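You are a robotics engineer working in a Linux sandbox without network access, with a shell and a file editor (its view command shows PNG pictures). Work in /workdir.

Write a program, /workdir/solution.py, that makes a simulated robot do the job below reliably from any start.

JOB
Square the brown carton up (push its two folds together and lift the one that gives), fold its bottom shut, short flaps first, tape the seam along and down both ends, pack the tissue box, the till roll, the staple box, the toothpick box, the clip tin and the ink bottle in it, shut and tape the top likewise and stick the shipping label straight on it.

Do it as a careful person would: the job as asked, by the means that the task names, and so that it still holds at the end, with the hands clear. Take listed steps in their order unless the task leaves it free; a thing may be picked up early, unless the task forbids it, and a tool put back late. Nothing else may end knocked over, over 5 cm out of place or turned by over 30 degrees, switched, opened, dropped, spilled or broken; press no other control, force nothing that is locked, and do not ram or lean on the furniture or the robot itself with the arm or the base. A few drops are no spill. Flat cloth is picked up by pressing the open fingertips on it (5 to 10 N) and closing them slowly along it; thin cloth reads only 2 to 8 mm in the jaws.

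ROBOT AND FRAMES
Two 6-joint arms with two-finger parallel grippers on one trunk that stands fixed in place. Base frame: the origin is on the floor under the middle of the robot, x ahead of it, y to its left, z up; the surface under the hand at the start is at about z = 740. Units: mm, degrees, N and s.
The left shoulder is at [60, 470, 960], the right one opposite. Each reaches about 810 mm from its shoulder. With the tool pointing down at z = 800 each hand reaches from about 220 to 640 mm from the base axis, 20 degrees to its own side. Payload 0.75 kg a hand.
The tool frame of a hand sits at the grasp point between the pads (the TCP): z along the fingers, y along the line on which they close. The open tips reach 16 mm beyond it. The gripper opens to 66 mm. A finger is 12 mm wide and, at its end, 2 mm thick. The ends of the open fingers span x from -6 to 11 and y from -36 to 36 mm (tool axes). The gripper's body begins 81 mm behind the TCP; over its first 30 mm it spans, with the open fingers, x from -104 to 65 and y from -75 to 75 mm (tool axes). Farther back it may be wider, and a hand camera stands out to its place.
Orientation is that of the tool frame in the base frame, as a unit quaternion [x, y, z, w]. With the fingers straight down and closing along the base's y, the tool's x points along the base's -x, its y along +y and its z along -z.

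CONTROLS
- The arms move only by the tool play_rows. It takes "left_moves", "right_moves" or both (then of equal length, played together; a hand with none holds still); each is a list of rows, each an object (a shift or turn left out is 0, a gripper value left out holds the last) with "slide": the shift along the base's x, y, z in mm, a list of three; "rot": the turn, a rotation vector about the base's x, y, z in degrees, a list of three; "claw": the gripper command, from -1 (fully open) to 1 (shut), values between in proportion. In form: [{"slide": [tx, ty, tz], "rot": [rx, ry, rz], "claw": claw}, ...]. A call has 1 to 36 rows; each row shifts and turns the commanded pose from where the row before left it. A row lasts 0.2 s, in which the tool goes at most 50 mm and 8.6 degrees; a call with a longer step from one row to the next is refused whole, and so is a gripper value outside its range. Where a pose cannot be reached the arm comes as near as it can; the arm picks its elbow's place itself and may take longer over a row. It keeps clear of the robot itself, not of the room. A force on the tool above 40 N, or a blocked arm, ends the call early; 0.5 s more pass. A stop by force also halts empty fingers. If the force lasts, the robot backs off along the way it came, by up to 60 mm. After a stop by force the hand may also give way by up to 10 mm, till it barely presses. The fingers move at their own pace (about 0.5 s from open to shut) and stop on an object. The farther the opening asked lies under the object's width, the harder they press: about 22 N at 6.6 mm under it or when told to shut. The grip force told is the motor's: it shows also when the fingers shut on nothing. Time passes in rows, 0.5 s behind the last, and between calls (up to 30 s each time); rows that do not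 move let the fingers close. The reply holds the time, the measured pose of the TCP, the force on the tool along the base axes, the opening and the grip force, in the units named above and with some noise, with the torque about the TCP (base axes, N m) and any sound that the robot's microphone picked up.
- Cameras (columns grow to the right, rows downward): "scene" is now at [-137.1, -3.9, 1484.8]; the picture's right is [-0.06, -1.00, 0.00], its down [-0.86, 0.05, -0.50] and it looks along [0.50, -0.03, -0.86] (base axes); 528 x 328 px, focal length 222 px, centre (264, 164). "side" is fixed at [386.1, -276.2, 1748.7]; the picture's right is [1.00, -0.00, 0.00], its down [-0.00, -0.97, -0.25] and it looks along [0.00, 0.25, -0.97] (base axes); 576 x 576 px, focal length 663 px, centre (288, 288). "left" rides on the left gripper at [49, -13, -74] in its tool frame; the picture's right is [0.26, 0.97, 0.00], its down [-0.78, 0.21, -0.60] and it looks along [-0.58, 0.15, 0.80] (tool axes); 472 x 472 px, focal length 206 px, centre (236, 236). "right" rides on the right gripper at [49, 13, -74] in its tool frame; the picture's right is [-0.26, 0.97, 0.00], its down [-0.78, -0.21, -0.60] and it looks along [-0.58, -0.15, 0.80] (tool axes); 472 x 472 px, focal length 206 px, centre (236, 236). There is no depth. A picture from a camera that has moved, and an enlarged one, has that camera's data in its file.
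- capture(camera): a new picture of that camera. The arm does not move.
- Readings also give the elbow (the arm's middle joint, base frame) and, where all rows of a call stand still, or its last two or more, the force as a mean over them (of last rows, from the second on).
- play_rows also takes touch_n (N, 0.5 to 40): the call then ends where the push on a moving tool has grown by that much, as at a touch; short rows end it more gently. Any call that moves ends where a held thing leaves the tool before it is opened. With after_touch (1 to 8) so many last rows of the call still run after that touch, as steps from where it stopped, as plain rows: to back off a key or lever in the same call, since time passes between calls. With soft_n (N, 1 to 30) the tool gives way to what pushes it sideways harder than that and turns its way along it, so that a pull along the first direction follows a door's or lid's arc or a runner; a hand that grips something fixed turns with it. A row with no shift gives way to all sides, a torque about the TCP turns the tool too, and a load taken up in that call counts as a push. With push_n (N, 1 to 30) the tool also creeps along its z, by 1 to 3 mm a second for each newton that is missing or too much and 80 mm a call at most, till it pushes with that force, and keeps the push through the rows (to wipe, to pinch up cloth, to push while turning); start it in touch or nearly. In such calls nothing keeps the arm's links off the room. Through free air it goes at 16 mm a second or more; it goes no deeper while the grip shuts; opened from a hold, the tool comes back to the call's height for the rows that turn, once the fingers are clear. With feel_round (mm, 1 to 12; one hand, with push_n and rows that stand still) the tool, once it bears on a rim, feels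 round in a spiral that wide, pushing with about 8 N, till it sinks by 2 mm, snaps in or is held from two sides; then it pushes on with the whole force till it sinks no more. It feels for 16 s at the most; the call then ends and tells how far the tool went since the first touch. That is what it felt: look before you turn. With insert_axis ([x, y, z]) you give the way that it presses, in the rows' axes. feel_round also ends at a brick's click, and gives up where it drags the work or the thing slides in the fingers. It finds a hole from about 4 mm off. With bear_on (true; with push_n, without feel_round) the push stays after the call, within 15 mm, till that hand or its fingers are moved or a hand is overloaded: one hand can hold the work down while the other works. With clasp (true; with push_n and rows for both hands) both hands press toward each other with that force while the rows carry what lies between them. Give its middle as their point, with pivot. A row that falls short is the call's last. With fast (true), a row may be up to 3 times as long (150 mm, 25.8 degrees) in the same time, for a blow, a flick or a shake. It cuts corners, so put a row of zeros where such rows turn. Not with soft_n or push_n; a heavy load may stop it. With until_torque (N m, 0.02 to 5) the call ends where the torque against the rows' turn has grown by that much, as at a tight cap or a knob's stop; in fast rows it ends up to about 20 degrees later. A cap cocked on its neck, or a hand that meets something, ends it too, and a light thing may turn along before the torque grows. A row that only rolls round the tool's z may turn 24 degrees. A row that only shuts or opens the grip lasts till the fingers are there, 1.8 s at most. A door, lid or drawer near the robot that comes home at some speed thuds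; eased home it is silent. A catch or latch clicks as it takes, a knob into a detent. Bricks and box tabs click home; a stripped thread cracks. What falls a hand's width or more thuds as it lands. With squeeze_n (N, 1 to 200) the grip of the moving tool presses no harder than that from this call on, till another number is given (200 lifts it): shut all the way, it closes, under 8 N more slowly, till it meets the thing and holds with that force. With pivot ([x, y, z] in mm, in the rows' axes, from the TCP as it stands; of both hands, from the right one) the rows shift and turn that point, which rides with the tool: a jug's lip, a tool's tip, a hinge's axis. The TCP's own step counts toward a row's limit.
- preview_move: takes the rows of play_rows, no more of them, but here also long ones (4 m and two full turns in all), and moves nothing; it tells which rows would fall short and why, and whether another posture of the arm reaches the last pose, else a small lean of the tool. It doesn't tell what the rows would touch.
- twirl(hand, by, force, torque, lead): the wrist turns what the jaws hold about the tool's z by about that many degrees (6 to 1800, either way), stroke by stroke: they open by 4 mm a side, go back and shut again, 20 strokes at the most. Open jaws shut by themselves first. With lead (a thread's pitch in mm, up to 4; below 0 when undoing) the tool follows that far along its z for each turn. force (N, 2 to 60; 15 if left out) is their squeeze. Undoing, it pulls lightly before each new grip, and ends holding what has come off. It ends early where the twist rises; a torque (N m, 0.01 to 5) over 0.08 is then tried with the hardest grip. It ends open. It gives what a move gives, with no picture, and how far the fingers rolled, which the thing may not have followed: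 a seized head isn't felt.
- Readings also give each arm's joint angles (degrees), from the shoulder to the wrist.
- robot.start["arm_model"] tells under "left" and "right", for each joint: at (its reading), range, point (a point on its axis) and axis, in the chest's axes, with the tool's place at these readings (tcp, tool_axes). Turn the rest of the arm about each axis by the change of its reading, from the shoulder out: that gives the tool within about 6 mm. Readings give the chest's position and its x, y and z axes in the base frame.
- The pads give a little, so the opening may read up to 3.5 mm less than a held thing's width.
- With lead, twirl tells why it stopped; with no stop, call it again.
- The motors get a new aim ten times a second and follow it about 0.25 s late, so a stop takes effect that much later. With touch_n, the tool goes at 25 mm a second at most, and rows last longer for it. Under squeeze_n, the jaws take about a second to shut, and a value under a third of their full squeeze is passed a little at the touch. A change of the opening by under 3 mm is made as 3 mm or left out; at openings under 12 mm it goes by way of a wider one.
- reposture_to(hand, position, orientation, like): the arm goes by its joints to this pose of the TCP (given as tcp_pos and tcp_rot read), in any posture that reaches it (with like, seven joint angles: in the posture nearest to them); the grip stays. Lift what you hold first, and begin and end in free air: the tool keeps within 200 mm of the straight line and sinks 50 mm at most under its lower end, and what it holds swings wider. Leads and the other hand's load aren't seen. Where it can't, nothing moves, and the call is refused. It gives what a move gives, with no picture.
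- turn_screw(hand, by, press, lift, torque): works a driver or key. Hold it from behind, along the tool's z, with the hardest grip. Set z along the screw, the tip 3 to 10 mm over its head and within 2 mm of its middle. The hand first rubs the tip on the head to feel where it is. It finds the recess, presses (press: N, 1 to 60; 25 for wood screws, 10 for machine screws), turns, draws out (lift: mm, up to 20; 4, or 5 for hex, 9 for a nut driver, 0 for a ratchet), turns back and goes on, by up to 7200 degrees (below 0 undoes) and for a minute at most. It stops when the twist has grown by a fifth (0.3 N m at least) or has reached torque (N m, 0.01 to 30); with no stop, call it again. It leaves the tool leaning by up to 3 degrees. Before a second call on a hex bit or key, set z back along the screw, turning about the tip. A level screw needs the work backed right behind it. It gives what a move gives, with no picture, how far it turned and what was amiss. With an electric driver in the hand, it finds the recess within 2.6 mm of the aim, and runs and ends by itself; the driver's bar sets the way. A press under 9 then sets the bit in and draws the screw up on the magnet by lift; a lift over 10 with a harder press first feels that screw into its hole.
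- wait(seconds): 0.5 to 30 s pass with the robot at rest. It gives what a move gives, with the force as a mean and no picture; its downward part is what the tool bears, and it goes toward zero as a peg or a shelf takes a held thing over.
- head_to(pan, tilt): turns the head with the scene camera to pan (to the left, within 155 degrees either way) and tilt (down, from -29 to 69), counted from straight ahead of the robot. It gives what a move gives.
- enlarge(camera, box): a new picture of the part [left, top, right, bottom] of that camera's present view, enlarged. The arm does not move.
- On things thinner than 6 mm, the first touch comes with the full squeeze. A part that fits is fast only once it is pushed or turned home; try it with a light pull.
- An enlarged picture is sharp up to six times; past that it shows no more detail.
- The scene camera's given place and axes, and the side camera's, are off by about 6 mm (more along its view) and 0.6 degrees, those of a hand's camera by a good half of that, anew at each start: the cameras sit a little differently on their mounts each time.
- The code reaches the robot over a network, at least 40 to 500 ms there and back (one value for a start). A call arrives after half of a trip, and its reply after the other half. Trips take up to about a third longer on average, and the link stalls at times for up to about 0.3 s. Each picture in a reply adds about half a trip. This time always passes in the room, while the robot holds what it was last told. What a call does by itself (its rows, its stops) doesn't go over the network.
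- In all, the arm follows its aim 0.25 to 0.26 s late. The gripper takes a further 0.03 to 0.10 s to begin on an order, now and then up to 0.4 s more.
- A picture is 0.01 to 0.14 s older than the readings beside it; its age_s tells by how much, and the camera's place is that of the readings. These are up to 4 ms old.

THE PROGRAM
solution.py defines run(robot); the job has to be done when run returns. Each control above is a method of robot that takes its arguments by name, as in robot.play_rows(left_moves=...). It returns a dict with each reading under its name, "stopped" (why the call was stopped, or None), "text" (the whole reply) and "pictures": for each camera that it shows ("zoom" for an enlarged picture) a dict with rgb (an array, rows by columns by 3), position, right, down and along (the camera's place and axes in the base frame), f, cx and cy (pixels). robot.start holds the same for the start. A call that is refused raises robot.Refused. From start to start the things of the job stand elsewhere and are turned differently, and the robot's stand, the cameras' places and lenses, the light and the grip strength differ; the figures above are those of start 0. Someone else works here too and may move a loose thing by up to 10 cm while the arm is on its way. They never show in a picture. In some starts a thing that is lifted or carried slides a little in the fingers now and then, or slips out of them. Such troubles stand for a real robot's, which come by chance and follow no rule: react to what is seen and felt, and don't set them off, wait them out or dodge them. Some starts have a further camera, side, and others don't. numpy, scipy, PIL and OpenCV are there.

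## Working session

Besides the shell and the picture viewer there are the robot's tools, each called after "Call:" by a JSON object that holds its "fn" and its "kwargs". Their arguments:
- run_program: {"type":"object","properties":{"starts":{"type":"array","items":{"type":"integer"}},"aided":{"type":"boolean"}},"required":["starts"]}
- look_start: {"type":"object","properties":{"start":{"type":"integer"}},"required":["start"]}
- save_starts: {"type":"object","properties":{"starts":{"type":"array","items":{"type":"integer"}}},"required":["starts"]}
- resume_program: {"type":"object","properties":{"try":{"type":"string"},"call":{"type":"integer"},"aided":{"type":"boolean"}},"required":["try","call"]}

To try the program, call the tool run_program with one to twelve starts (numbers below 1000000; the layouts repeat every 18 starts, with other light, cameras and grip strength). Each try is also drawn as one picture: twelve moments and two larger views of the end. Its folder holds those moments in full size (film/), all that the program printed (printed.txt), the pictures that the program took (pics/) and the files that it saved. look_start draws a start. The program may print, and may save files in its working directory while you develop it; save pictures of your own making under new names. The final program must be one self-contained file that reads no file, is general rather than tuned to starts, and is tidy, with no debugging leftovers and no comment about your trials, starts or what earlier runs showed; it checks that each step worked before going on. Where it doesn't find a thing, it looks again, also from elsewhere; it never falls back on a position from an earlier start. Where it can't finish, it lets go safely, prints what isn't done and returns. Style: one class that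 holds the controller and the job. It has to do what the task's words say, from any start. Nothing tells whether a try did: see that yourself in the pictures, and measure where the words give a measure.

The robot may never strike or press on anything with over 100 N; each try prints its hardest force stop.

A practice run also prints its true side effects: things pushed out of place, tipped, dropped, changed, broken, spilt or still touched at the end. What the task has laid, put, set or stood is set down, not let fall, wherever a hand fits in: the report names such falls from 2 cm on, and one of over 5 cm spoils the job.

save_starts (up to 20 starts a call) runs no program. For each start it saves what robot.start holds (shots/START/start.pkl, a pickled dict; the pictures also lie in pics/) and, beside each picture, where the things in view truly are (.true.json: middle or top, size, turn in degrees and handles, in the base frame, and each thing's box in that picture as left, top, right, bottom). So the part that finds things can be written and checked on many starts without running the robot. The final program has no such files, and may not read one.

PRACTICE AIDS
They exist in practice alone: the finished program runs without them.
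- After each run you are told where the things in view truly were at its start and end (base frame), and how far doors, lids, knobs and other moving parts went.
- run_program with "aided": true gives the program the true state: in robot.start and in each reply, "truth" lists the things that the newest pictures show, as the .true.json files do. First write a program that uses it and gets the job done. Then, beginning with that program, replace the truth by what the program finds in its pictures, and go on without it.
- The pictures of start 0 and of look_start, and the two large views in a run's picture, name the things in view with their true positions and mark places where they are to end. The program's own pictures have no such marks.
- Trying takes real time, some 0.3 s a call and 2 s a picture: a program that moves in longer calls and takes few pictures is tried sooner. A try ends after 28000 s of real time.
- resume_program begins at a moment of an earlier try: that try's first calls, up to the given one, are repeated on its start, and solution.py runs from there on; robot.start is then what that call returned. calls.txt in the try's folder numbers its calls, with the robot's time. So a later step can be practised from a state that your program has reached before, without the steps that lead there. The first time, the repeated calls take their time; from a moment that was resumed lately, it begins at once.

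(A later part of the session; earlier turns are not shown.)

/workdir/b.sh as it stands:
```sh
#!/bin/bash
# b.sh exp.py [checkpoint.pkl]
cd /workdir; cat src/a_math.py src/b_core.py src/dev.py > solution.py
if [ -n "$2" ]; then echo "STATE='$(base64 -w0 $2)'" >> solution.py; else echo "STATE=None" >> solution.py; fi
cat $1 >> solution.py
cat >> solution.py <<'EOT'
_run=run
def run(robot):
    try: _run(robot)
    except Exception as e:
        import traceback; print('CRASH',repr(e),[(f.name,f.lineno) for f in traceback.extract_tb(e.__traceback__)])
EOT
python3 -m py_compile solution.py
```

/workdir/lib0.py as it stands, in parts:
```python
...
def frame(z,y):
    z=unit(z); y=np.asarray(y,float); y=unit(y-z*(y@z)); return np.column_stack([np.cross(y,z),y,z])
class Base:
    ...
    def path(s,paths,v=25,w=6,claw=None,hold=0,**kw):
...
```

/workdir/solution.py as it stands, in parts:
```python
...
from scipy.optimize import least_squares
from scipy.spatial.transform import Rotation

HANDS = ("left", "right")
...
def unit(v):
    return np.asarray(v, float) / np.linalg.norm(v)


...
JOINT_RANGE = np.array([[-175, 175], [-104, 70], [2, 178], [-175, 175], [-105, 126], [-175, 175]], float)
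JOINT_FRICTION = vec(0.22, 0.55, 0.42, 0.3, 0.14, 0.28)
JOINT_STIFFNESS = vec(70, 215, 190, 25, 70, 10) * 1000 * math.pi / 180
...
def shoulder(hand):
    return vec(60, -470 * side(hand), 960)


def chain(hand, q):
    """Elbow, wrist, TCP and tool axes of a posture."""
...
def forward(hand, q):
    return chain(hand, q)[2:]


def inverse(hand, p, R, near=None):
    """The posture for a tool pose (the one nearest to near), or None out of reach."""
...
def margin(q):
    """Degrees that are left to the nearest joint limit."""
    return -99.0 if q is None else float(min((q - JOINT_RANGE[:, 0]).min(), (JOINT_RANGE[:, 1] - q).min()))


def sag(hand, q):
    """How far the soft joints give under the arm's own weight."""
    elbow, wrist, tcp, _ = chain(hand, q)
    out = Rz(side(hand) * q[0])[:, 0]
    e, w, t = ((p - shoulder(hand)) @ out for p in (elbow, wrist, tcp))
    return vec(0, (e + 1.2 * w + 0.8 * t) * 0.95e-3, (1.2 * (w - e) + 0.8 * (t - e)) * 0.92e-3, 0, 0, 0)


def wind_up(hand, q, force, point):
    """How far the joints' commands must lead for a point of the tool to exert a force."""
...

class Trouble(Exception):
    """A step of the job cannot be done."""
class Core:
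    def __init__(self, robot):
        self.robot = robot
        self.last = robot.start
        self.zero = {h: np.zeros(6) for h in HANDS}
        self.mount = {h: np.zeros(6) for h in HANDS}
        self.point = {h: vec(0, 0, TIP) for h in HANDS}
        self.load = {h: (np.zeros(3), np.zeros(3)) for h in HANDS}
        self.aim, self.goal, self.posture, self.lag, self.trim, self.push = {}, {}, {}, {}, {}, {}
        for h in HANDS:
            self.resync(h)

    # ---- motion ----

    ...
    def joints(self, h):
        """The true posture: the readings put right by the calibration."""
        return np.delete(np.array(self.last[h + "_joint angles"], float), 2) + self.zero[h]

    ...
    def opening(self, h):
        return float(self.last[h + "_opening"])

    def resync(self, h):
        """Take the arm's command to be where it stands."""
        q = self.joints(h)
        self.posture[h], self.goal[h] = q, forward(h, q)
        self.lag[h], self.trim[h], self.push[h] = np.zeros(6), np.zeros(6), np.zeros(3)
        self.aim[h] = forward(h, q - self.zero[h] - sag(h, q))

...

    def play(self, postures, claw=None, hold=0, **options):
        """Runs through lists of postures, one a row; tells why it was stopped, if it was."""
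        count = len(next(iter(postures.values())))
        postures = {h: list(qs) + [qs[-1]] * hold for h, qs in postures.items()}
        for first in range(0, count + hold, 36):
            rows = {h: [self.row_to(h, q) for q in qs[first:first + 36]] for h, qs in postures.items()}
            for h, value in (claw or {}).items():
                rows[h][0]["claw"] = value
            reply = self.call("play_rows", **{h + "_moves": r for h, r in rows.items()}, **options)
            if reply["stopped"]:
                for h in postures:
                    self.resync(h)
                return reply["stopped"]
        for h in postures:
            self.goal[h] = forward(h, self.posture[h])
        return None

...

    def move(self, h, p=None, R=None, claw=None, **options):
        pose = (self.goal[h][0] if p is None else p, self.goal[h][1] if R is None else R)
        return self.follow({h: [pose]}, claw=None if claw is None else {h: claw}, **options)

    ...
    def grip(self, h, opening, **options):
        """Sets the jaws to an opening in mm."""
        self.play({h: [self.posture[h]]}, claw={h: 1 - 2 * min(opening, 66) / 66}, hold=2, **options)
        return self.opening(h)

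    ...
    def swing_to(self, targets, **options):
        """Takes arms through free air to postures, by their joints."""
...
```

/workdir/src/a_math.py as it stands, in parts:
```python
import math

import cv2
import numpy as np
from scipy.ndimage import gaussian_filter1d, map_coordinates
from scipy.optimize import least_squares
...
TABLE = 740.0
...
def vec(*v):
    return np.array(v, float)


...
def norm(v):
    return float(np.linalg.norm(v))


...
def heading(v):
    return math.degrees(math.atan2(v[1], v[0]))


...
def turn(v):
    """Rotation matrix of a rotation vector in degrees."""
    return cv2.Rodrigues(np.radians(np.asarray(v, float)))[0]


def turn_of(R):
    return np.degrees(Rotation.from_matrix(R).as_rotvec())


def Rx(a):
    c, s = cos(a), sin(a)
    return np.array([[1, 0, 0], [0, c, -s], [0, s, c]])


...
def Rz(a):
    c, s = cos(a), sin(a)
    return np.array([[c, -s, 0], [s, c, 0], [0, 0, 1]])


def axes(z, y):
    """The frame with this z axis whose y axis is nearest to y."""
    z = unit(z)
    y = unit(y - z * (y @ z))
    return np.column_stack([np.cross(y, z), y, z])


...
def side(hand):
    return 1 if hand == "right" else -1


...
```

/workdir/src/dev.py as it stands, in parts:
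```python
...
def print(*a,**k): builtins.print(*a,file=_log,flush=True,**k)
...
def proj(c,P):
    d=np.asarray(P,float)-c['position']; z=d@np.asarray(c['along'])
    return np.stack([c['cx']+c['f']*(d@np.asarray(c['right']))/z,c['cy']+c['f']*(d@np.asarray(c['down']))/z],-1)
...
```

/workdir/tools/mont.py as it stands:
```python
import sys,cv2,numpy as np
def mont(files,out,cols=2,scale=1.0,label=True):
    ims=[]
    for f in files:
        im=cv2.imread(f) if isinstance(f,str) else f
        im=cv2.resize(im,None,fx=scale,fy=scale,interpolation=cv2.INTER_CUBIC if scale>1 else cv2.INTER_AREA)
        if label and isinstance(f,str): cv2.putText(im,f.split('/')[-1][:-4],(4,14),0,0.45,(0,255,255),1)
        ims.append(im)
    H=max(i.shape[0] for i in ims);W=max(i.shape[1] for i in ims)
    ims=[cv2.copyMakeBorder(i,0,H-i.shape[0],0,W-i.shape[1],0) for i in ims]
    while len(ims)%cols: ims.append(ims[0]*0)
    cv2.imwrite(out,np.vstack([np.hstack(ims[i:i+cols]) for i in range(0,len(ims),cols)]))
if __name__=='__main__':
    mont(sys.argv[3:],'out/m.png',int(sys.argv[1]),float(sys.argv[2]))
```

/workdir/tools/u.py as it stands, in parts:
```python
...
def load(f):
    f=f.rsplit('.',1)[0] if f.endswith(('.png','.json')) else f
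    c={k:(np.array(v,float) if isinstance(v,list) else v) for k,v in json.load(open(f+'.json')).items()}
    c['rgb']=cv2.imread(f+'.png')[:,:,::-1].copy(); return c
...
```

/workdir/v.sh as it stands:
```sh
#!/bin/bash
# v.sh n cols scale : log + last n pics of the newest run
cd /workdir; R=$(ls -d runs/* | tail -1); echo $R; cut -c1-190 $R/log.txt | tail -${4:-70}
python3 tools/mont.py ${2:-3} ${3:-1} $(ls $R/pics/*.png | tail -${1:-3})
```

View /workdir/out/m.png

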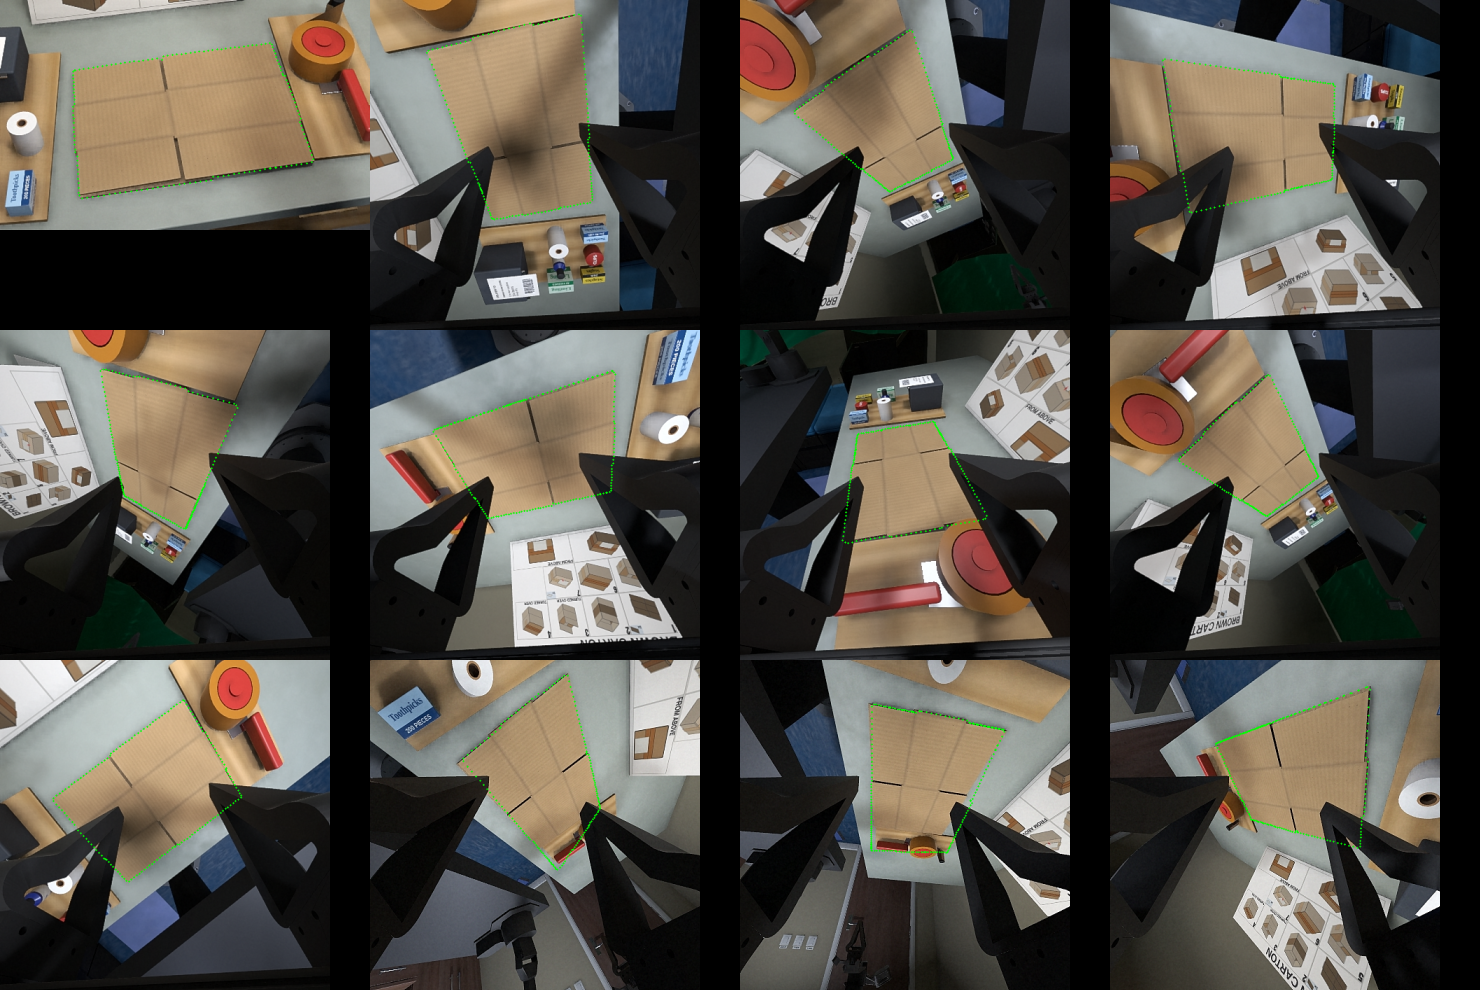

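```bash
cd /workdir && mkdir -p old && cp -r src old/src_v1 && cp b.sh old/
git init -q 2>/dev/null; printf 'runs\nshots\nout\npics\nstart0\n__pycache__\nold\ndata\n' > .gitignore
mv src/a_math.py src/1_math.py; mv src/b_core.py src/3_motion.py
cat > src/2_sight.py <<'E'


# Shapes. A block is (axes, middle, half sizes); balls are rows of x, y, z, radius.

LONG, SHORT, FLAP, BOARD = 105.0, 80.0, 80.0, 3.5
HINGE = (50.5, 47.0, 50.5, 47.0)
FRONT, RIGHT, BACK, LEFT = range(4)


def carton(middle, R, corner=90.0, upper=(0, 0, 0, 0), lower=(0, 0, 0, 0)):
    """The carton's panels: wall, upper flap and lower flap of each side. Flaps count inward."""
    a, b = X * LONG, Rz(corner)[:, 0] * SHORT
    blocks = []
    for k, (at, along) in enumerate(((-b, a), (a, b), (b, -a), (-a, -b))):
        S, half = R @ Rz(heading(along)), norm(along)
        at = middle + R @ at - S[:, 1] * BOARD / 2
        blocks.append((S, at, vec(half, BOARD / 2, HINGE[k])))
        for end, fold in ((1, upper[k]), (-1, lower[k])):
            F = S @ Rx(-end * fold)
            blocks.append((F, at + end * (S[:, 2] * HINGE[k] + F[:, 2] * FLAP / 2), vec(half - 3, BOARD / 2, FLAP / 2)))
    return blocks


def flat_carton(x, y, yaw, corner=2.0):
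    """The carton lying on its front wall, whose middle is at x, y."""
    R = Rz(yaw) @ Rx(90)
    return carton(vec(x, y, TABLE + BOARD) + R @ Rz(corner)[:, 0] * SHORT, R, corner)


def standing(x, y, yaw, size, foot=TABLE):
    return Rz(yaw), vec(x, y, foot + size[2] / 2), vec(*size) / 2


def gaps(balls, blocks):
    """The distance from each ball to the nearest block."""
    R, middle, half = map(np.array, zip(*blocks))
    local = (balls[:, :3] @ np.concatenate(R, 1)).reshape(len(balls), -1, 3) - np.einsum("bi,bij->bj", middle, R)
    out = np.abs(local) - half
    return (np.linalg.norm(np.maximum(out, 0), axis=2) + np.minimum(out.max(2), 0)).min(1) - balls[:, 3]


def first_hit(blocks, origin, directions):
    """The multiple of each direction at which its ray meets a block."""
    nearest = np.full(len(directions), np.inf)
    for R, middle, half in blocks:
        o, d = (origin - middle) @ R, directions @ R + 1e-12
        a, b = (-half - o) / d, (half - o) / d
        enter, leave = np.minimum(a, b).max(1), np.maximum(a, b).min(1)
        nearest = np.where((enter < leave) & (enter > 0), np.minimum(nearest, enter), nearest)
    return nearest


def edge_marks(blocks, step):
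    """Points on the blocks' edges: the block's number, the point and the edge's direction in its axes."""
    which, points, directions = [], [], []
    for k, (_, _, half) in enumerate(blocks):
        for axis in np.flatnonzero(half > 5):
            run = np.linspace(3 - half[axis], half[axis] - 3, max(2, int(2 * half[axis] / step)))
            for signs in ((1, 1), (1, -1), (-1, 1), (-1, -1)):
                points.append(np.insert(signs, axis, 0) * half + np.outer(run, np.eye(3)[axis]))
                directions += [np.eye(3)[axis]] * len(run)
                which += [k] * len(run)
    return np.array(which), np.vstack(points), np.array(directions)


def placed(blocks, which, points):
    R, middle, _ = map(np.array, zip(*blocks))
    return middle[which] + np.einsum("nij,nj->ni", R[which], points)


# Pictures. A view is a picture with its camera's place p and axes R (right, down, along).

View = namedtuple("View", "rgb p R f centre")


def view_of(picture):
    R = Rotation.from_matrix(np.column_stack([picture[k] for k in ("right", "down", "along")])).as_matrix()
    rgb = cv2.GaussianBlur(np.asarray(picture["rgb"], np.float32), (0, 0), 0.6)
    return View(rgb, vec(*picture["position"]), R, picture["f"], vec(picture["cx"], picture["cy"]) - 0.5)


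def nudged(view, by):
    return view._replace(p=view.p + by[:3], R=turn(by[3:]) @ view.R)


def project(view, points):
    d = (points - view.p) @ view.R
    return view.centre + view.f * d[..., :2] / np.maximum(d[..., 2:], 1)


def rays(view, pixels):
    return np.concatenate([(pixels - view.centre) / view.f, np.ones_like(pixels[..., :1])], -1) @ view.R.T


def on_level(view, pixels, z):
    d = rays(view, pixels)
    return view.p + d * (z - view.p[2]) / d[..., 2:]


def shown(view, pixels, border=3):
    return ((pixels > border) & (pixels < 2 * view.centre - border)).all(-1)


def sample(image, pixels):
    """The image's values at an array of pixels; 0 outside."""
    grid = np.clip(pixels, -9, 9999).astype(np.float32).reshape(-1, pixels.shape[-2], 2)
    return cv2.remap(image, grid, None, cv2.INTER_LINEAR).reshape(pixels.shape[:-1] + image.shape[2:])


def level_grid(middle, reach, z, step):
    """The points of a level square, with x along the rows and y along the columns."""
    run = np.arange(-reach, reach + step / 2, step)
    return np.stack(np.broadcast_arrays(middle[0] + run[:, None], middle[1] + run, z), -1)


def warmth(rgb):
    """About 0.18 on card and wood, about 0 on grey."""
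    return (rgb[..., 0] - rgb[..., 2]) / (rgb.sum(-1) + 25)


def outline(view, blocks, step=8.0):
    """Points on the blocks' outline in a view, with the outward normals in the picture."""
    which, points, directions = edge_marks(blocks, step)
    at = project(view, placed(blocks, which, points))
    along = project(view, placed(blocks, which, points + directions)) - at
    normal = along[:, ::-1] * (-1, 1) / np.linalg.norm(along, axis=1, keepdims=True)
    a, b, far_a, far_b = (np.isfinite(first_hit(blocks, view.p, rays(view, at + k * normal)))
                          for k in (0.15, -0.15, 8, -8))
    keep = (a != b) & (far_a != far_b) & shown(view, at)
    return which[keep], points[keep], np.where(a[:, None], -normal, normal)[keep]


def card_edges(view, at, normal, reach):
    """Where card gives way to grey along each normal, and whether it does."""
    run = np.arange(-reach - 3, reach + 3.1, 0.5)
    strip = sample(view.rgb, at[:, None] + run[:, None] * normal[:, None])
    warm = warmth(strip)
    fall = -gaussian_filter1d(warm, 1.5, axis=1, order=1)
    i, j = np.arange(len(at)), fall[:, 6:-6].argmax(1) + 6
    found = (warm[i, j - 6] - warm[i, j + 6] > 0.08) & (strip[i, j + 6].mean(1) > 0.3 * strip[i, j - 6].mean(1))
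    a, b, c = fall[i, j - 1], fall[i, j], fall[i, j + 1]
    return at + normal * (run[j] + 0.5 * np.clip((a - c) / (2 * (a - 2 * b + c) - 1e-9), -1, 1))[:, None], found


def register(view, place):
    """Moves a view's camera till it sees the flat carton at the given place; None if that fails."""
    blocks = flat_carton(*place)
    which, points, normal = outline(view._replace(centre=view.centre * 2), blocks, 16)
    if len(which) < 30:
        return None
    at = project(view, placed(blocks, which, points))
    probes = rays(view, np.array([at - 7 * normal, at + 7 * normal]))
    turns = np.stack(np.meshgrid(*[np.arange(-12, 13, 2.0)] * 3), -1).reshape(-1, 3)
    turned = np.einsum("snj,tji->tsni", probes, Rotation.from_rotvec(np.radians(turns)).as_matrix())
    card = np.clip((warmth(view.rgb) - 0.09) / 0.05, -1, 1) * (view.rgb.mean(2) > 40)
    votes = sample(card, project(view, view.p + turned)).mean(2)
    by = np.r_[0, 0, 0, turns[np.argmax(votes[:, 0] - votes[:, 1])]]
    for reach in (10, 7, 5, 3, 3):
        which, points, normal = outline(nudged(view, by), blocks)
        if len(which) < 50:
            return None
        points = placed(blocks, which, points)
        edge, found = card_edges(view, project(nudged(view, by), points), normal, reach)

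        def misses(x):
            return np.r_[((project(nudged(view, x), points) - edge) * normal).sum(1)[found], x[:3] / 25, x[3:] / 8]

        by = least_squares(misses, by, loss="cauchy", f_scale=max(0.5, reach / 8)).x
    miss = np.abs(misses(by)[:-6])
    return nudged(view, by) if (miss < 0.7).sum() > 60 and np.median(miss) < 0.3 else None
E
python3 - <<'E'
import re
s=open('/workdir/src/1_math.py').read()
s=s.replace("import math\n","import math\nfrom collections import namedtuple\n").replace("gaussian_filter1d, map_coordinates","gaussian_filter1d")
open('/workdir/src/1_math.py','w').write(s)
E
cat > tools/L.py <<'E'
import glob,pickle,json,sys,os,time
sys.path.insert(0,'/workdir/tools')
from mont import mont
_src=''.join(open(f).read() for f in sorted(glob.glob('/workdir/src/[0-9]*.py')))
open('/workdir/out/lib.py','w').write(_src)
exec(compile(_src,'/workdir/out/lib.py','exec'))
np.set_printoptions(precision=1,suppress=True,linewidth=200)
A=vec
def bgr(v): return np.ascontiguousarray(np.clip(v.rgb if hasattr(v,'rgb') else v,0,255).astype(np.uint8)[:,:,::-1])
def dots(im,uv,col=(0,255,0),r=1):
    for q in np.reshape(uv,(-1,2)):
        if abs(q).max()<5000: cv2.circle(im,(int(round(q[0]*8)),int(round(q[1]*8))),int(r*8),col,-1,cv2.LINE_AA,3)
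    return im
E
cat > /tmp/t.py <<'E'
exec(open('/workdir/tools/L.py').read())
for run in ('runs/008_start3','runs/008_start0'):
    O,yaw,data=pickle.load(open(run+'/cal.pkl','rb'))
    for d in data:
        v=view_of(d[2]); t=time.time(); w=register(v,(O[0],O[1],yaw))
        print(d[0][0],None if w is None else np.r_[w.p-v.p,turn_of(w.R@v.R.T)].round().astype(int),round(time.time()-t,2),end=' | ')
    print()
for s in range(18):
    print({x['foot_top_z'][0] for f in glob.glob(f'shots/{s}/pics/*.true.json') for x in json.load(open(f))['things'] if x['name']=='ink bottle'},end='')
E
python3 /tmp/t.py
```

```text
s [12 -1  3  0  1  1] 0.18 | s [13 -8 -1  0  1  0] 0.12 | r [ 0 -4  0  0  2 -1] 0.12 | r [ 0 -5  5 -1  0 -3] 0.12 | r [ 2 -7 -3  1  2 -2] 0.17 | r [ 1 -4  2 -1  2 -2] 0.12 | r [ 2 -7  2  1  0 -2] 0.11 | r [ 5 -1  3 -1  2 -2] 0.12 | r [ 1 -3  1  0  2 -2] 0.12 | r [ 1 -7 -2  1  1 -2] 0.12 | r [ 5 -2 -1  0  3 -1] 0.11 | r [ 5  0  4 -1  0 -2] 0.12 | r [ 3  1  3 -1  1 -2] 0.12 | r [10 11 12 -1  3  1] 0.13 | r [ 0 -5  3 -1  0 -3] 0.12 | r [ 1 -3  2 -1  2 -2] 0.12 | r [-2 -6  1  0 -1 -3] 0.11 | r [ 2 -3  3  0  0 -3] 0.12 | l [ 9 -1  9 -4  5  5] 0.12 | l [-2  5 -5 -5  4  4] 0.12 | l [ 7 18 -8 -4  5  5] 0.11 | l [-4 -1  0 -5  3  4] 0.11 | l [ 0  1  5 -4  1  6] 0.12 | l [ 0 -2  0 -4  1  7] 0.13 | l [14  5 10 -4  4  5] 0.11 | l [ 0 -4  7 -4  2  5] 0.12 | l [18 12  9 -5  5  5] 0.11 | l [16 12  9 -4  4  6] 0.12 | l [-4  2 -3 -5  4  6] 0.11 | l [  5  18 -11  -4   5   5] 0.12 | l [ 5  9 -3 -5  5  5] 0.12 | l [ 0 -1  4 -5  3  4] 0.12 | l [-4 -1 -1 -5  3  6] 0.12 | l [ 9  4  9 -5  3  5] 0.12 | 
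s [6 7 2 1 1 0] 0.12 | s [-5 10 -8  1  0  0] 0.12 | r [-2  0 -4  1  2 -3] 0.12 | r [-2 -7 -3  0  0 -4] 0.12 | r [ 2 -5 -9  3  2 -3] 0.12 | r [-3 -2 -4  0  2 -3] 0.12 | r [ 2 -8 -6  2  0 -3] 0.13 | r [ 0  0  0 -1  2 -3] 0.11 | r [ 0  1 -3  1  2 -3] 0.12 | r [ 1 -6 -8  2  2 -3] 0.12 | r [ 6 -2 -3  2  3 -1] 0.11 | r [ 6  0 -1 -1  1 -3] 0.12 | r [ 4 -1  0  0  2 -3] 0.11 | r [ 9 -2 -1  2  3 -1] 0.11 | r [-3 -8 -4  0  1 -4] 0.12 | r [-3 -1 -4  0  2 -3] 0.11 | r [  0 -12  -6   2   0  -3] 0.11 | r [-8 -7 -4  1 -1 -3] 0.11 | l [ 0  2  3  1  0 -2] 0.11 | l [ 4  4  3  2  0 -2] 0.12 | l [ 5  5  5  2 -1 -1] 0.11 | l [ 0  5  2  1  0 -2] 0.12 | l [ 1  2  4  0 -1 -3] 0.12 | l [-1  3  3  0 -1 -3] 0.11 | l [ 1  0  3  1  0 -2] 0.11 | l [-1  5  1  0 -1 -3] 0.11 | l [ 5 -2  4  2  0 -2] 0.12 | l [ 1  2  3  0 -1 -3] 0.11 | l [ 0  5  1  2  0 -2] 0.16 | l [ 5  3  6  3 -1 -1] 0.13 | l [ 3  4  1  2  0 -2] 0.12 | l [ 2  4  4  1  0 -3] 0.13 | l [ 0  6  1  2 -1 -2] 0.12 | l [ 1  2  4  0 -1 -3] 0.13 | 
{748.0}{748.0}{748.0}{748.0}{748.0}{748.0}{748.0}{748.0}{748.0}{748.0}{748.0}{748.0}{748.0}{748.0}{748.0}{748.0}{748.0}{748.0}
```

```bash
cd /workdir && python3 - <<'E'
s=open('src/2_sight.py').read()
s=s.replace('''"""Moves a view's camera till it sees the flat carton at the given place; None if that fails."""''','''"""The view moved till it sees the flat carton at a place, and that pose's covariance; or None."""''')
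s=s.replace('''        by = least_squares(misses, by, loss="cauchy", f_scale=max(0.5, reach / 8)).x
    miss = np.abs(misses(by)[:-6])
    return nudged(view, by) if (miss < 0.7).sum() > 60 and np.median(miss) < 0.3 else None
''','''        fit = least_squares(misses, by, loss="cauchy", f_scale=max(0.5, reach / 8))
        by = fit.x
    miss = np.abs(fit.fun[:-6])
    if (miss < 0.7).sum() < 60 or np.median(miss) > 0.3:
        return None
    return nudged(view, by), np.linalg.inv(fit.jac.T @ fit.jac)


def best_match(image, patterns):
    """The pattern that best matches an image somewhere: score, key, and the place of its middle."""
    found = []
    for key, pattern in patterns.items():
        _, score, _, (col, row) = cv2.minMaxLoc(cv2.matchTemplate(image, pattern.astype(np.float32), cv2.TM_CCORR))
        found.append((score, key, (row + len(pattern) // 2, col + len(pattern) // 2)))
    return max(found)


def find_flat_carton(view):
    """The rough place of the flat carton in a view of the table, or None."""
    grid, around = level_grid((480, -150), 560, TABLE + 8, 4), level_grid((0, 0), 256, 0, 4)
    card = np.clip((warmth(sample(view.rgb, project(view, grid))) - 0.09) / 0.05, -1, 1)
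    patterns = {}
    for yaw in range(-150, -29, 3):
        out = (np.abs(around @ Rz(yaw))[..., :2] - (185, 130)).max(2)
        inner, outer = out < 0, (out > 0) & (out < 20)
        patterns[yaw] = inner / inner.sum() - outer / outer.sum()
    score, yaw, cell = best_match(card, patterns)
    return np.r_[(grid[cell] - Rz(yaw)[:, 0] * SHORT)[:2], yaw] if score > 1.1 else None
''')
open('src/2_sight.py','w').write(s)

s=open('src/1_math.py').read()
s=s.replace('''class Trouble(Exception):
    """A step of the job cannot be done."""
''','''def slack(q):
    """Degrees that are left to a joint limit, a stretched elbow or a straight wrist."""
    return -99.0 if q is None else min(margin(q), q[2] - 24, q[4] - 8)


def hand_balls(hand, opening):
    """Balls that fill the gripper, in the tool's axes; the first FINGER_BALLS fill the fingers' ends."""
    finger = ((3.5, 2, 12, 3), (6.5, 5, 0, 4.5), (9.5, 9, -14, 6.5), (12.5, 13.5, -30, 9), (16, 18, -50, 12),
              (14, 18, -68, 12))
    return np.array([(i * x, j * (opening / 2 + y), z, r) for x, y, z, r in finger for i in (-1, 1) for j in (-1, 1)]
                    + [(x, y, -87, 13) for x in (-7, 7) for y in range(-63, 64, 21)]
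                    + [(-12, 0, -116, 24), (-52, 0, -116, 18), (-90, 0, -120, 29), (50, 13 * side(hand), -80, 14),
                       (35, 13 * side(hand), -95, 10), (0, 0, -150, 31), (0, 0, -180, 33), (0, 0, -205, 33)])


FINGER_BALLS = 16


def arm_balls(hand, q, tool):
    """The balls of a tool, and of the arm that holds it, in the base frame."""
    elbow, wrist, tcp, R = chain(hand, q)
    part = np.linspace(0.15, 1, 7)[:, None]
    middles = np.vstack([tcp + tool[:, :3] @ R.T, wrist + (elbow - wrist) * part,
                         shoulder(hand) + (elbow - shoulder(hand)) * part[1::2]])
    return np.column_stack([middles, np.r_[tool[:, 3], [34] * 7, [45] * 3]])


Trouble = RuntimeError
''')
open('src/1_math.py','w').write(s)

s=open('src/3_motion.py').read()
s='\n\n'+s.replace("class Core:\n",'class Packer:\n    """The controller and the job."""\n\n')
s=s.replace('''        self.mount = {h: np.zeros(6) for h in HANDS}
''','''        self.held = {h: np.zeros((0, 4)) for h in HANDS}
        self.things = {"table": [standing(700, 0, 0, (1100, 3000, 100), TABLE - 100)],
                       "trunk": [standing(-110, 0, 0, (600, 1240, 93)), standing(-150, 0, 0, (160, 200, 900))]}
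''')
s=s.replace('''        for h in HANDS:
            self.resync(h)

    # ---- motion''','''        self.mount = {"scene": np.zeros(6)}
        for h in HANDS:
            self.resync(h)
            (p, R), camera = self.pose(h), view_of(robot.start["pictures"][h])
            self.mount[h] = np.r_[(camera.p - p) @ R, turn_of(R.T @ camera.R)]

    # ---- motion''')
s=s.replace(''' {q}")''','''")''')
s+='''
    # ---- planning ----

    def balls(self, h, q=None, opening=None):
        tool = np.vstack([hand_balls(h, self.opening(h) if opening is None else opening), self.held[h]])
        return arm_balls(h, self.posture[h] if q is None else q, tool)

    def room(self, h, postures, opening=None, touching=(), other=None):
        """The least clearance of an arm in each posture. Fingers and what they hold may be touching some things."""
        tool = np.vstack([hand_balls(h, self.opening(h) if opening is None else opening), self.held[h]])
        balls = np.array([arm_balls(h, q, tool) for q in postures])
        flat = balls.reshape(-1, 4)
        gap = gaps(flat, [b for name, bs in self.things.items() if name not in touching for b in bs])
        arm = self.balls(HANDS[h == "left"], other)
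        gap = np.minimum(gap, (cdist(flat[:, :3], arm[:, :3]) - arm[:, 3]).min(1) - flat[:, 3] - 12)
        gap = gap.reshape(len(postures), -1).min(1)
        touched = [b for name in touching for b in self.things.get(name, [])]
        if touched:
            body = np.delete(balls, np.r_[:FINGER_BALLS, len(tool) - len(self.held[h]):len(tool)], 1)
            gap = np.minimum(gap, gaps(body.reshape(-1, 4), touched).reshape(len(postures), -1).min(1))
        return gap

    def choose(self, h, what, ways, near=None, want=20.0, least=0.0, **where):
        """Of ways, each (cost, poses, key), the key of the cheapest that is well in reach and clear."""
        rated = []
        for cost, poses, key in ways:
            qs = [near]
            for pose in poses:
                qs.append(inverse(h, *pose, qs[-1]))
                if slack(qs[-1]) < 2:
                    break
            else:
                tight = max(0, 20 - min(map(slack, qs[1:])))
                rated.append((cost + tight ** 2 / 12 + np.abs(qs[1] - self.posture[h]).max() / 60, qs[1:], key))
        best = (np.inf, None)
        for cost, qs, key in sorted(rated, key=lambda way: way[0]):
            if cost > best[0]:
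                break
            room = self.room(h, qs, **where).min()
            cost += 60 * (max(0, want - room) / (want - least)) ** 2
            if room > least and cost < best[0]:
                best = (cost, key)
        if best[1] is None:
            raise Trouble(f"the {h} hand finds no way to {what}")
        return best[1]

    def route(self, h, q):
        """Postures by which an arm gets to q clear of everything."""
        def lifted(q):
            p, R = forward(h, q)
            home = unit((shoulder(h) - p) * (1, 1, 0))
            shifts = [-R[:, 2] * 60] + [Z * a + home * b for a, b in ((60, 20), (130, 60), (70, 130), (220, 140))]
            return [[]] + [[c] for c in (inverse(h, p + d, R, q) for d in shifts) if slack(c) > 0]

        start = self.posture[h]
        ends = self.room(h, [start, q])
        routes = [[start] + a + via + b + [q] for via in ([], [PARK]) for a in lifted(start) for b in lifted(q)]
        best = (np.inf, None)
        for way in sorted(routes, key=lambda w: sum(norm((a - b)[:5] * (3, 3, 2, 1, 1)) for a, b in zip(w, w[1:]))):
            qs = np.vstack([np.linspace(a, b, 2 + int(np.abs((a - b) * (9, 9, 8, 3, 3, 2)).max() / 20))
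                            for a, b in zip(way, way[1:])])
            gone = np.r_[0, np.cumsum(np.linalg.norm(np.diff([forward(h, c)[0] for c in qs], axis=0), axis=1))]
            need = np.minimum(25, np.minimum(ends[0] + gone / 6, ends[1] + (gone[-1] - gone) / 6) - 3)
            lack = (need - self.room(h, qs)).max()
            if lack <= 0:
                return way[1:]
            best = min(best, (lack, way), key=lambda c: c[0])
        if best[0] > 15:
            raise Trouble(f"the {h} arm finds no clear way")
        return best[1][1:]

    def go(self, h, pose, opening=None):
        """Takes an arm through free air to a tool pose or a posture."""
        q = inverse(h, *pose) if len(pose) == 2 else pose
        if margin(q) < 0:
            raise Trouble(f"the {h} arm does not reach {np.round(pose[0])}")
        for via in self.route(h, q):
            if self.swing_to({h: via}, jaws=None if opening is None or via is not q else {h: opening}):
                raise Trouble(f"the {h} arm was stopped on its way")

    def park(self, *hands):
        for h in hands:
            if np.abs(self.posture[h] - PARK).max() > 1:
                self.go(h, PARK)
'''
s=s.replace("def play(self, postures, claw=None,","def play(self, postures, jaws=None,")
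s=s.replace('''            for h, value in (claw or {}).items():
                rows[h][0]["claw"] = value''','''            for h, opening in (jaws or {}).items():
                rows[h][0]["claw"] = 1 - 2 * min(opening, 66) / 66''')
s=s.replace("R=None, claw=None, **options","R=None, opening=None, **options").replace("claw=None if claw is None else {h: claw}","jaws=None if opening is None else {h: opening}")
s=s.replace("claw={h: 1 - 2 * min(opening, 66) / 66}","jaws={h: opening}")
open('src/3_motion.py','w').write(s)
s=open('src/1_math.py').read()
s=s.replace("from scipy.spatial.transform","from scipy.spatial.distance import cdist\nfrom scipy.spatial.transform").replace("JOINT_FRICTION =","PARK = vec(-15, -17, 108, 0, 89, 0)\nJOINT_FRICTION =")
open('src/1_math.py','w').write(s)
E
cat > src/4_look.py <<'E'

    # ---- looking ----

    def mounted(self, camera, view, q=None):
        """A view with its camera's place put right by the calibration."""
        if camera == "scene":
            return nudged(view, self.mount[camera])
        p, R = forward(camera, self.joints(camera) if q is None else q)
        return view._replace(p=p + R @ self.mount[camera][:3], R=R @ turn(self.mount[camera][3:]))

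    def see(self, camera):
        return self.mounted(camera, view_of(self.call("capture", camera=camera)["pictures"][camera]))

    def zoom(self, middle, reach):
        """An enlarged view from the head that shows so many mm above and below a point."""
        wide = nudged(self.wide, self.mount["scene"])
        size = 2 * wide.centre + 1
        half = size * min(0.5, wide.f * reach / ((middle - wide.p) @ wide.R[:, 2]) / size[1])
        at = np.clip(project(wide, middle), half, size - half)
        reply = self.call("enlarge", camera="scene", box=[int(round(c)) for c in (*(at - half), *(at + half))])
        return self.mounted("scene", view_of(reply["pictures"]["zoom"]))

    def eye_pose(self, h, eye, target, roll):
        """The tool pose in which the hand's camera sees a target from a place, clear of the fingers."""
        R = axes(target - eye, Rz(roll)[:, 0]) @ Rx(-12) @ turn(self.mount[h][3:]).T
        return eye - R @ self.mount[h][:3], R

    def spot_carton(self):
        """Finds the flat carton from the head: its place and an enlarged view of it."""
        for pan, tilt in ((-10, 50), (-25, 45), (5, 45)):
            self.call("head_to", pan=pan, tilt=tilt)
            self.wide = view_of(self.call("capture", camera="scene")["pictures"]["scene"])
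            place = find_flat_carton(self.mounted("scene", self.wide))
            if place is not None:
                return place, self.zoom(vec(*place[:2], TABLE) + Rz(place[2])[:, 0] * SHORT, 190)
        raise Trouble("the flat carton is not to be seen")

    def calibrate(self):
        """Finds the errors of the joints' readings and the cameras' mounts from views of the flat carton."""
        place, view = self.spot_carton()
        middle = vec(*place[:2], TABLE) + Rz(place[2])[:, 0] * SHORT
        self.things["sheet"] = [standing(middle[0] + 330, middle[1], 0, (200, 600, 400))]
        self.things["unseen"] = [standing(600, 0, 0, (900, 2000, 110))]
        sightings = [("scene", None, view, register(view, place))]
        dice = np.random.default_rng(1)
        for h in HANDS:
            postures = []
            for _ in range(3000):
                eye = middle + dice.uniform((-200, -50, 230), (30, 300, 380)) * (1, -side(h), 1)
                q = inverse(h, *self.eye_pose(h, eye, middle, dice.uniform(-180, 180)))
                if slack(q) > 12 and abs(q[3]) < 85 and abs(q[5]) < 130 and self.room(h, [q])[0] > 30:
                    postures.append(q)
            if len(postures) < 10:
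                raise Trouble(f"the {h} hand cannot look at the carton")
            spread, picked = np.array(postures) * (2, 1.5, 1, 1, 1.5, 0.5), [0]
            while len(picked) < 10:
                picked.append(cdist(spread, spread[picked]).min(1).argmax())
            for q in sorted((postures[k] for k in picked), key=lambda q: q[5]):
                self.go(h, q)
                view = self.see(h)
                sightings.append((h, self.joints(h) - self.zero[h], view, register(view, place)))
            self.park(h)
        del self.things["unseen"]
        self.adjust(place, [s for s in sightings if s[3]])

    def adjust(self, place, sightings):
        """Fits the calibration and the carton's place to the poses from which the cameras saw it."""
        if any(sum(s[0] == c for s in sightings) < n for c, n in (("scene", 1), ("left", 5), ("right", 5))):
            raise Trouble("the cameras do not show the flat carton well enough")
        given, pivot = dict(self.mount), vec(*place[:2], TABLE)
        play = {c: np.diag(vec(0.7, 0.7, 0.7, 0.2, 0.2, 0.2) ** 2) * (c != "scene") for c in given}
        weights = [np.linalg.cholesky(np.linalg.inv(spread + play[c])).T for c, _, _, (_, spread) in sightings]
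        usual = np.r_[[50] * 3, [5] * 3, [0.5] * 3, ([2.5] * 6 + [3] * 3 + [0.3] * 3) * 2]

        def misses(x):
            self.zero = {"left": x[9:15], "right": x[21:27]}
            self.mount = {"scene": x[3:9], "left": given["left"] + x[15:21], "right": given["right"] + x[27:]}
            out = [x / usual]
            for weight, (camera, q, view, (seen, _)) in zip(weights, sightings):
                view = self.mounted(camera, view, None if q is None else q + self.zero[camera])
                p, R = pivot + vec(*x[:2], 0) + Rz(x[2]) @ (seen.p - pivot), Rz(x[2]) @ seen.R
                out.append(weight @ np.r_[view.p - p, turn_of(view.R @ R.T)])
            return np.concatenate(out)

        x = least_squares(misses, np.zeros(33), loss="soft_l1", f_scale=2).x
        misses(x)
        self.flat = place + x[:3]
        for h in HANDS:
            aim = self.aim[h]
            self.resync(h)
            self.aim[h] = aim
E
cat > src/dev.py <<'E'


import builtins, pickle, base64, json, traceback, zlib
np.set_printoptions(precision=1,suppress=True,linewidth=200)
_log=open('log.txt','w')
def print(*a,**k): builtins.print(*a,file=_log,flush=True,**k)
A=vec
I=lambda v:np.round(v).astype(int)
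def pack_view(v): return (np.clip(v.rgb+.5,0,255).astype(np.uint8),)+tuple(v[1:])
class Dev(Packer):
    n=0
    def __init__(s,robot,state=None):
        s.reply=robot.start; s.known={}
        if state:
            s.robot=robot; s.__dict__.update(pickle.loads(zlib.decompress(base64.b64decode(state))))
            if 'wide' in s.__dict__: s.wide=View(*s.wide)
            if 'left_tcp_pos' in robot.start: s.last=robot.start
        else: super().__init__(robot)
        for t in robot.start.get('truth',[]): s.known[t['name']]=t
    def call(s,name,**k):
        r=super().call(name,**k); s.n+=1; s.reply=r
        if r.get('stopped'): print(f'   [{s.n}] STOP',r['stopped'][:110])
        if r.get('heard'): print(f'   [{s.n}] HEARD',r['heard'])
        for l in r.get('text','').split('\n'):
            if 'out of reach' in l: print(f'   [{s.n}]',l[:170])
        for t in r.get('truth',[]): s.known[t['name']]=t
        return r
    def save(s,tag=''):
        d={k:v for k,v in s.__dict__.items() if k not in('robot','reply')}|{'last':{k:v for k,v in s.last.items() if k not in('pictures','truth','text')}}
        if 'wide' in d: d['wide']=(None,)+tuple(s.wide[1:])
        open(f'ck_{s.n}.pkl','wb').write(zlib.compress(pickle.dumps(d))); print('CHECKPOINT',s.n,tag,'t=%.0f'%s.last['clock'])
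    def dump(s,tag,**d):
        d={k:pack_view(v) if isinstance(v,View) else v for k,v in d.items()}
        pickle.dump(d|{'truth':s.reply.get('truth'),'known':s.known,'q':{h:s.joints(h) for h in HANDS},'open':{h:s.opening(h) for h in HANDS}},open(f'd_{s.n:04d}_{tag}.pkl','wb'))
    def thing(s,name): return s.known.get(name)
    def cs(s):
        T={t['name']:t for t in s.reply.get('truth',[])}; o=''
        for n in('brown carton','brown carton inside'):
            if n in T: t=T[n]; o+=f"{n[13:15]}{I(t.get('centre',t.get('top')))} yaw={t['yaw']:.0f} tilt={t.get('tilt')} "; break
        for n,t in sorted(T.items()):
            if 'now' in t: o+=''.join(w[0].upper() if i==0 else w[0] for i,w in enumerate(n.split()[2:4]))+f"={t['now']:.0f} "
        print('      ',o)
    def ts(s,name):
        t=[t for t in s.reply.get('truth',[]) if t['name']==name]; print('      ',t and {k:v for k,v in t[0].items() if k not in('box','size')})
    def peek(s,c,P,mm):
        if c=='scene': return s.zoom(A(*P),mm)
        cam=s.mounted(c,View(None,0,0,205.5,A(235.5,235.5))) if c in HANDS else view_of(s.call('capture',camera=c)['pictures'][c])
        size=2*cam.centre+1; half=size*min(.5,cam.f*mm/max(1,(P-cam.p)@cam.R[:,2])/size[1]); at=np.clip(project(cam,A(*P)),half,size-half)
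        s.call('enlarge',camera=c,box=[int(b) for b in(*(at-half),*(at+half))])
    def felt(s,h):
        q=s.joints(h); cmd=inverse(h,*s.aim[h],q-s.zero[h])
        d=cmd+s.zero[h]+sag(h,q)-q-wind_up(h,q,*s.load[h])
        J=np.column_stack([wind_up(h,q,e,s.point[h]) for e in np.eye(3)])
        return np.linalg.lstsq(J/JOINT_FRICTION[:,None],d/JOINT_FRICTION,rcond=None)[0]
    def show(s,tag='',hs=HANDS,C=np.eye(3)):
        o=f'[{s.n}] {tag}'
        for h in hs:
            p,R=s.pose(h); gp,gR=s.goal[h]
            try: f=I(s.felt(h)@C)
            except Exception: f=None
            o+=f' | {h[0]} e={I((p+R@s.point[h]-gp-gR@s.point[h])@C)} r={norm(turn_of(R@gR.T)):.0f} f={f} op={s.opening(h):.0f}'
        print(o)
    def adjust(s,place,sightings):
        s.dump('cal',place=place,mount=dict(s.mount),sightings=[(c,q,pack_view(v),(r[0][1:],r[1])) for c,q,v,r in sightings])
        super().adjust(place,sightings); print('views',len(sightings),'flat',s.flat,'zero',s.zero,'scene',s.mount['scene'])
E
cat > b.sh <<'E'
#!/bin/bash
# b.sh exp.py [checkpoint.pkl]
cd /workdir; cat src/[0-9]*.py src/dev.py > solution.py
if [ -n "$2" ]; then echo "STATE='$(base64 -w0 $2)'" >> solution.py; else echo "STATE=None" >> solution.py; fi
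cat $1 >> solution.py
cat >> solution.py <<'EOT'
_run=run
def run(robot):
    try: _run(robot)
    except Exception as e:
        print('CRASH',repr(e),[(f.name,f.lineno) for f in traceback.extract_tb(e.__traceback__)][2:])
EOT
python3 -m py_compile solution.py
E
cat > e.py <<'E'
def run(robot):
    b=Dev(robot)
    b.swing_to({h:PARK for h in HANDS})
    b.calibrate()
    v=b.zoom(A(*b.flat[:2],740)-Y*80,190); b.cs(); b.dump('flat',view=v,flat=b.flat,wide=b.mounted('scene',b.wide))
    b.dump('goods',view=b.zoom(A(490,b.flat[1]+310,770),220))
    b.dump('gun',view=b.zoom(A(440,b.flat[1]-390,770),190)); b.ts('red tape gun')
    b.save()
E
./b.sh e.py; python3 - <<'E'
exec(open('/workdir/tools/L.py').read())
print(forward('left',PARK)); 
for s in range(18):
    st=pickle.load(open(f'shots/{s}/start.pkl','rb')); print(np.round(st['left_tcp_pos']+st['right_tcp_pos'] if isinstance(st['left_tcp_pos'],list) else np.r_[st['left_tcp_pos'],st['right_tcp_pos']]).astype(int),find_flat_carton(view_of(st['pictures']['scene'])))
E
```

```text
(array([ 320.4,  539.8, 1059.5]), array([[-1. , -0.3,  0. ],
       [-0.3,  1. ,  0. ],
       [-0. ,  0. , -1. ]]))
[ 369  197  996  272  -97 1083] [ 432.6  -95.7 -102. ]
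[ 315  161 1049  334 -114 1049] [ 480.7  -91.3 -111. ]
[ 273   97 1065  361 -209 1003] [ 452.6 -155.7 -102. ]
[ 362  209 1018  345  -66 1010] [460. -34. -90.]
[ 450  305  989  280  -67 1046] [507.4 -63.7 -78. ]
[ 336  110 1017  263 -121 1090] [ 488. -182.  -90.]
[ 324  144 1022  269 -106 1069] [ 451.5 -119.   -81. ]
[ 376  184  995  333 -115 1014] [ 504.4 -122.4  -96. ]
[ 326  139 1059  272  -99 1072] [ 492.2 -118.1  -93. ]
[ 290  749  976  333 -114  994] [447.3 -69.9 -72. ]
[ 322  146  997  337 -102 1029] [ 488.6 -115.7 -102. ]
[ 376  182  990  314 -162 1043] [ 516.4 -130.4  -96. ]
[ 322  146 1036  424 -255 1003] [ 511.6 -134.4  -84. ]
[ 340  701 1055  371 -191 1002] [ 508.4 -210.4  -96. ]
[ 355  222 1029  331 -120 1037] [460.4 -82.4 -96. ]
[ 378  282 1046  334 -110 1002] [468.4 -94.4 -96. ]
[ 274   93 1074  326 -136 1051] [ 540.7 -189.9 -108. ]
[ 308  173 1064  386 -154  963] [ 487.8 -118.1  -87. ]
```

Call:
{"fn": "run_program", "kwargs": {"starts": [13], "aided": true}}

```text
start 13: the program ran to its end; ended at 82 s after 49 calls; force stops 0; side effects: none; picture: runs/050_start13/film.png
truly, at the start (base frame, mm): tissue box middle [664.0, 107.0, 768.0], turned -115.0 degrees; brown carton inside top [466.0, -198.0, 823.0], turned -99.0 degrees; till roll middle [522.0, 172.0, 776.0], turned 155.0 degrees; staple box middle [704.0, 195.0, 761.0], turned -115.0 degrees; toothpick box middle [563.0, 260.0, 763.0], turned -115.0 degrees; clip tin middle [634.0, 228.0, 762.0], turned 155.0 degrees; ink bottle middle [593.0, 139.0, 779.0], turned 155.0 degrees; shipping label middle [545.0, 35.0, 823.0], turned 155.0 degrees; brown carton left bottom flap middle [427.0, -167.0, 748.0], turned to 0.0 degrees (shut 90.0, open 0.0); brown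 carton front bottom flap middle [420.0, -191.0, 742.0], turned to 0.0 degrees (shut 90.0, open 0.0); brown carton left wall middle [514.0, -180.0, 748.0], turned to 2.0 degrees (shut 90.0, open 0.0); brown carton back bottom flap middle [396.0, -349.0, 751.0], turned to 0.0 degrees (shut 90.0, open 0.0); brown carton back wall middle [486.0, -363.0, 751.0], turned to 178.0 degrees (shut 90.0, open 0.0); label feeder middle [534.0, 11.0, 785.0], turned 155.0 degrees; brown carton left top flap middle [600.0, -194.0, 748.0], turned to 0.0 degrees (shut 90.0, open 0.0); brown carton front top flap middle [600.0, -219.0, 742.0], turned to 0.0 degrees (shut 90.0, open 0.0)
truly, at the end (base frame, mm): tissue box middle [664.0, 107.0, 768.0], turned -115.0 degrees; brown carton inside top [466.0, -198.0, 823.0], turned -99.0 degrees; till roll middle [522.0, 172.0, 776.0], turned 155.0 degrees; staple box middle [704.0, 195.0, 761.0], turned -115.0 degrees; toothpick box middle [563.0, 260.0, 763.0], turned -115.0 degrees; clip tin middle [634.0, 228.0, 762.0], turned 155.0 degrees; ink bottle middle [593.0, 139.0, 779.0], turned 155.0 degrees; shipping label middle [545.0, 35.0, 823.0], turned 155.0 degrees; red tape gun middle [469.0, -593.0, 777.0], turned 14.0 degrees; tape gun board middle [471.0, -596.0, 744.0], turned -76.0 degrees; brown carton right bottom flap middle [396.0, -375.0, 745.0], turned to -0.0 degrees (shut 90.0, open 0.0); brown carton back bottom flap middle [396.0, -349.0, 751.0], turned to 0.0 degrees (shut 90.0, open 0.0); brown carton back wall middle [486.0, -363.0, 751.0], turned to 178.0 degrees (shut 90.0, open 0.0); brown carton back top flap middle [576.0, -377.0, 751.0], turned to 0.0 degrees (shut 90.0, open 0.0)
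truly, parts that move: brown carton left bottom flap turns from 90 (shut) to 0 (open) degrees: 0 at the start, 0 to 0 on the way, 0 at the end; brown carton front bottom flap turns from 90 (shut) to 0 (open) degrees: 0 at the start, 0 to 0 on the way, 0 at the end; brown carton left wall turns from 90 (shut) to 0 (open) degrees: 2 at the start, 2 to 2 on the way, 2 at the end; brown carton back bottom flap turns from 90 (shut) to 0 (open) degrees: 0 at the start, 0 to 0 on the way, 0 at the end; brown carton back wall turns from 90 (shut) to 0 (open) degrees: 178 at the start, 178 to 178 on the way, 178 at the end; brown carton left top flap turns from 90 (shut) to 0 (open) degrees: 0 at the start, 0 to 0 on the way, 0 at the end; brown carton front top flap turns from 90 (shut) to 0 (open) degrees: 0 at the start, 0 to 0 on the way, 0 at the end; brown carton back top flap turns from 90 (shut) to 0 (open) degrees: 0 at the start, 0 to 0 on the way, 0 at the end
```

```bash
cd /workdir && ./v.sh 3 3 1
```

```text
runs/050_start13
views 21 flat [ 509.  -201.3  -98.5] zero {'left': array([ 1. ,  0.4, -0.3, -3.6,  0.9,  1.1]), 'right': array([ 0.9, -0.1,  0.1, -1.4, -0.5,  1.4])} scene [-0.1  4.9  0.   0.4 -0.  -0.2]
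       [ 510 -205  742] yaw=-99 tilt=0 Bb=0 Bt=0 Bw=178 Rb=-0 
       {'name': 'red tape gun', 'centre': [469.0, -593.0, 777.0], 'yaw': 14.0, 'tilt': 0, 'foot_top_z': [748.0, 806.0], 'handles': [[382.0, -632.0, 777.0]]}
CHECKPOINT 49  t=80
```

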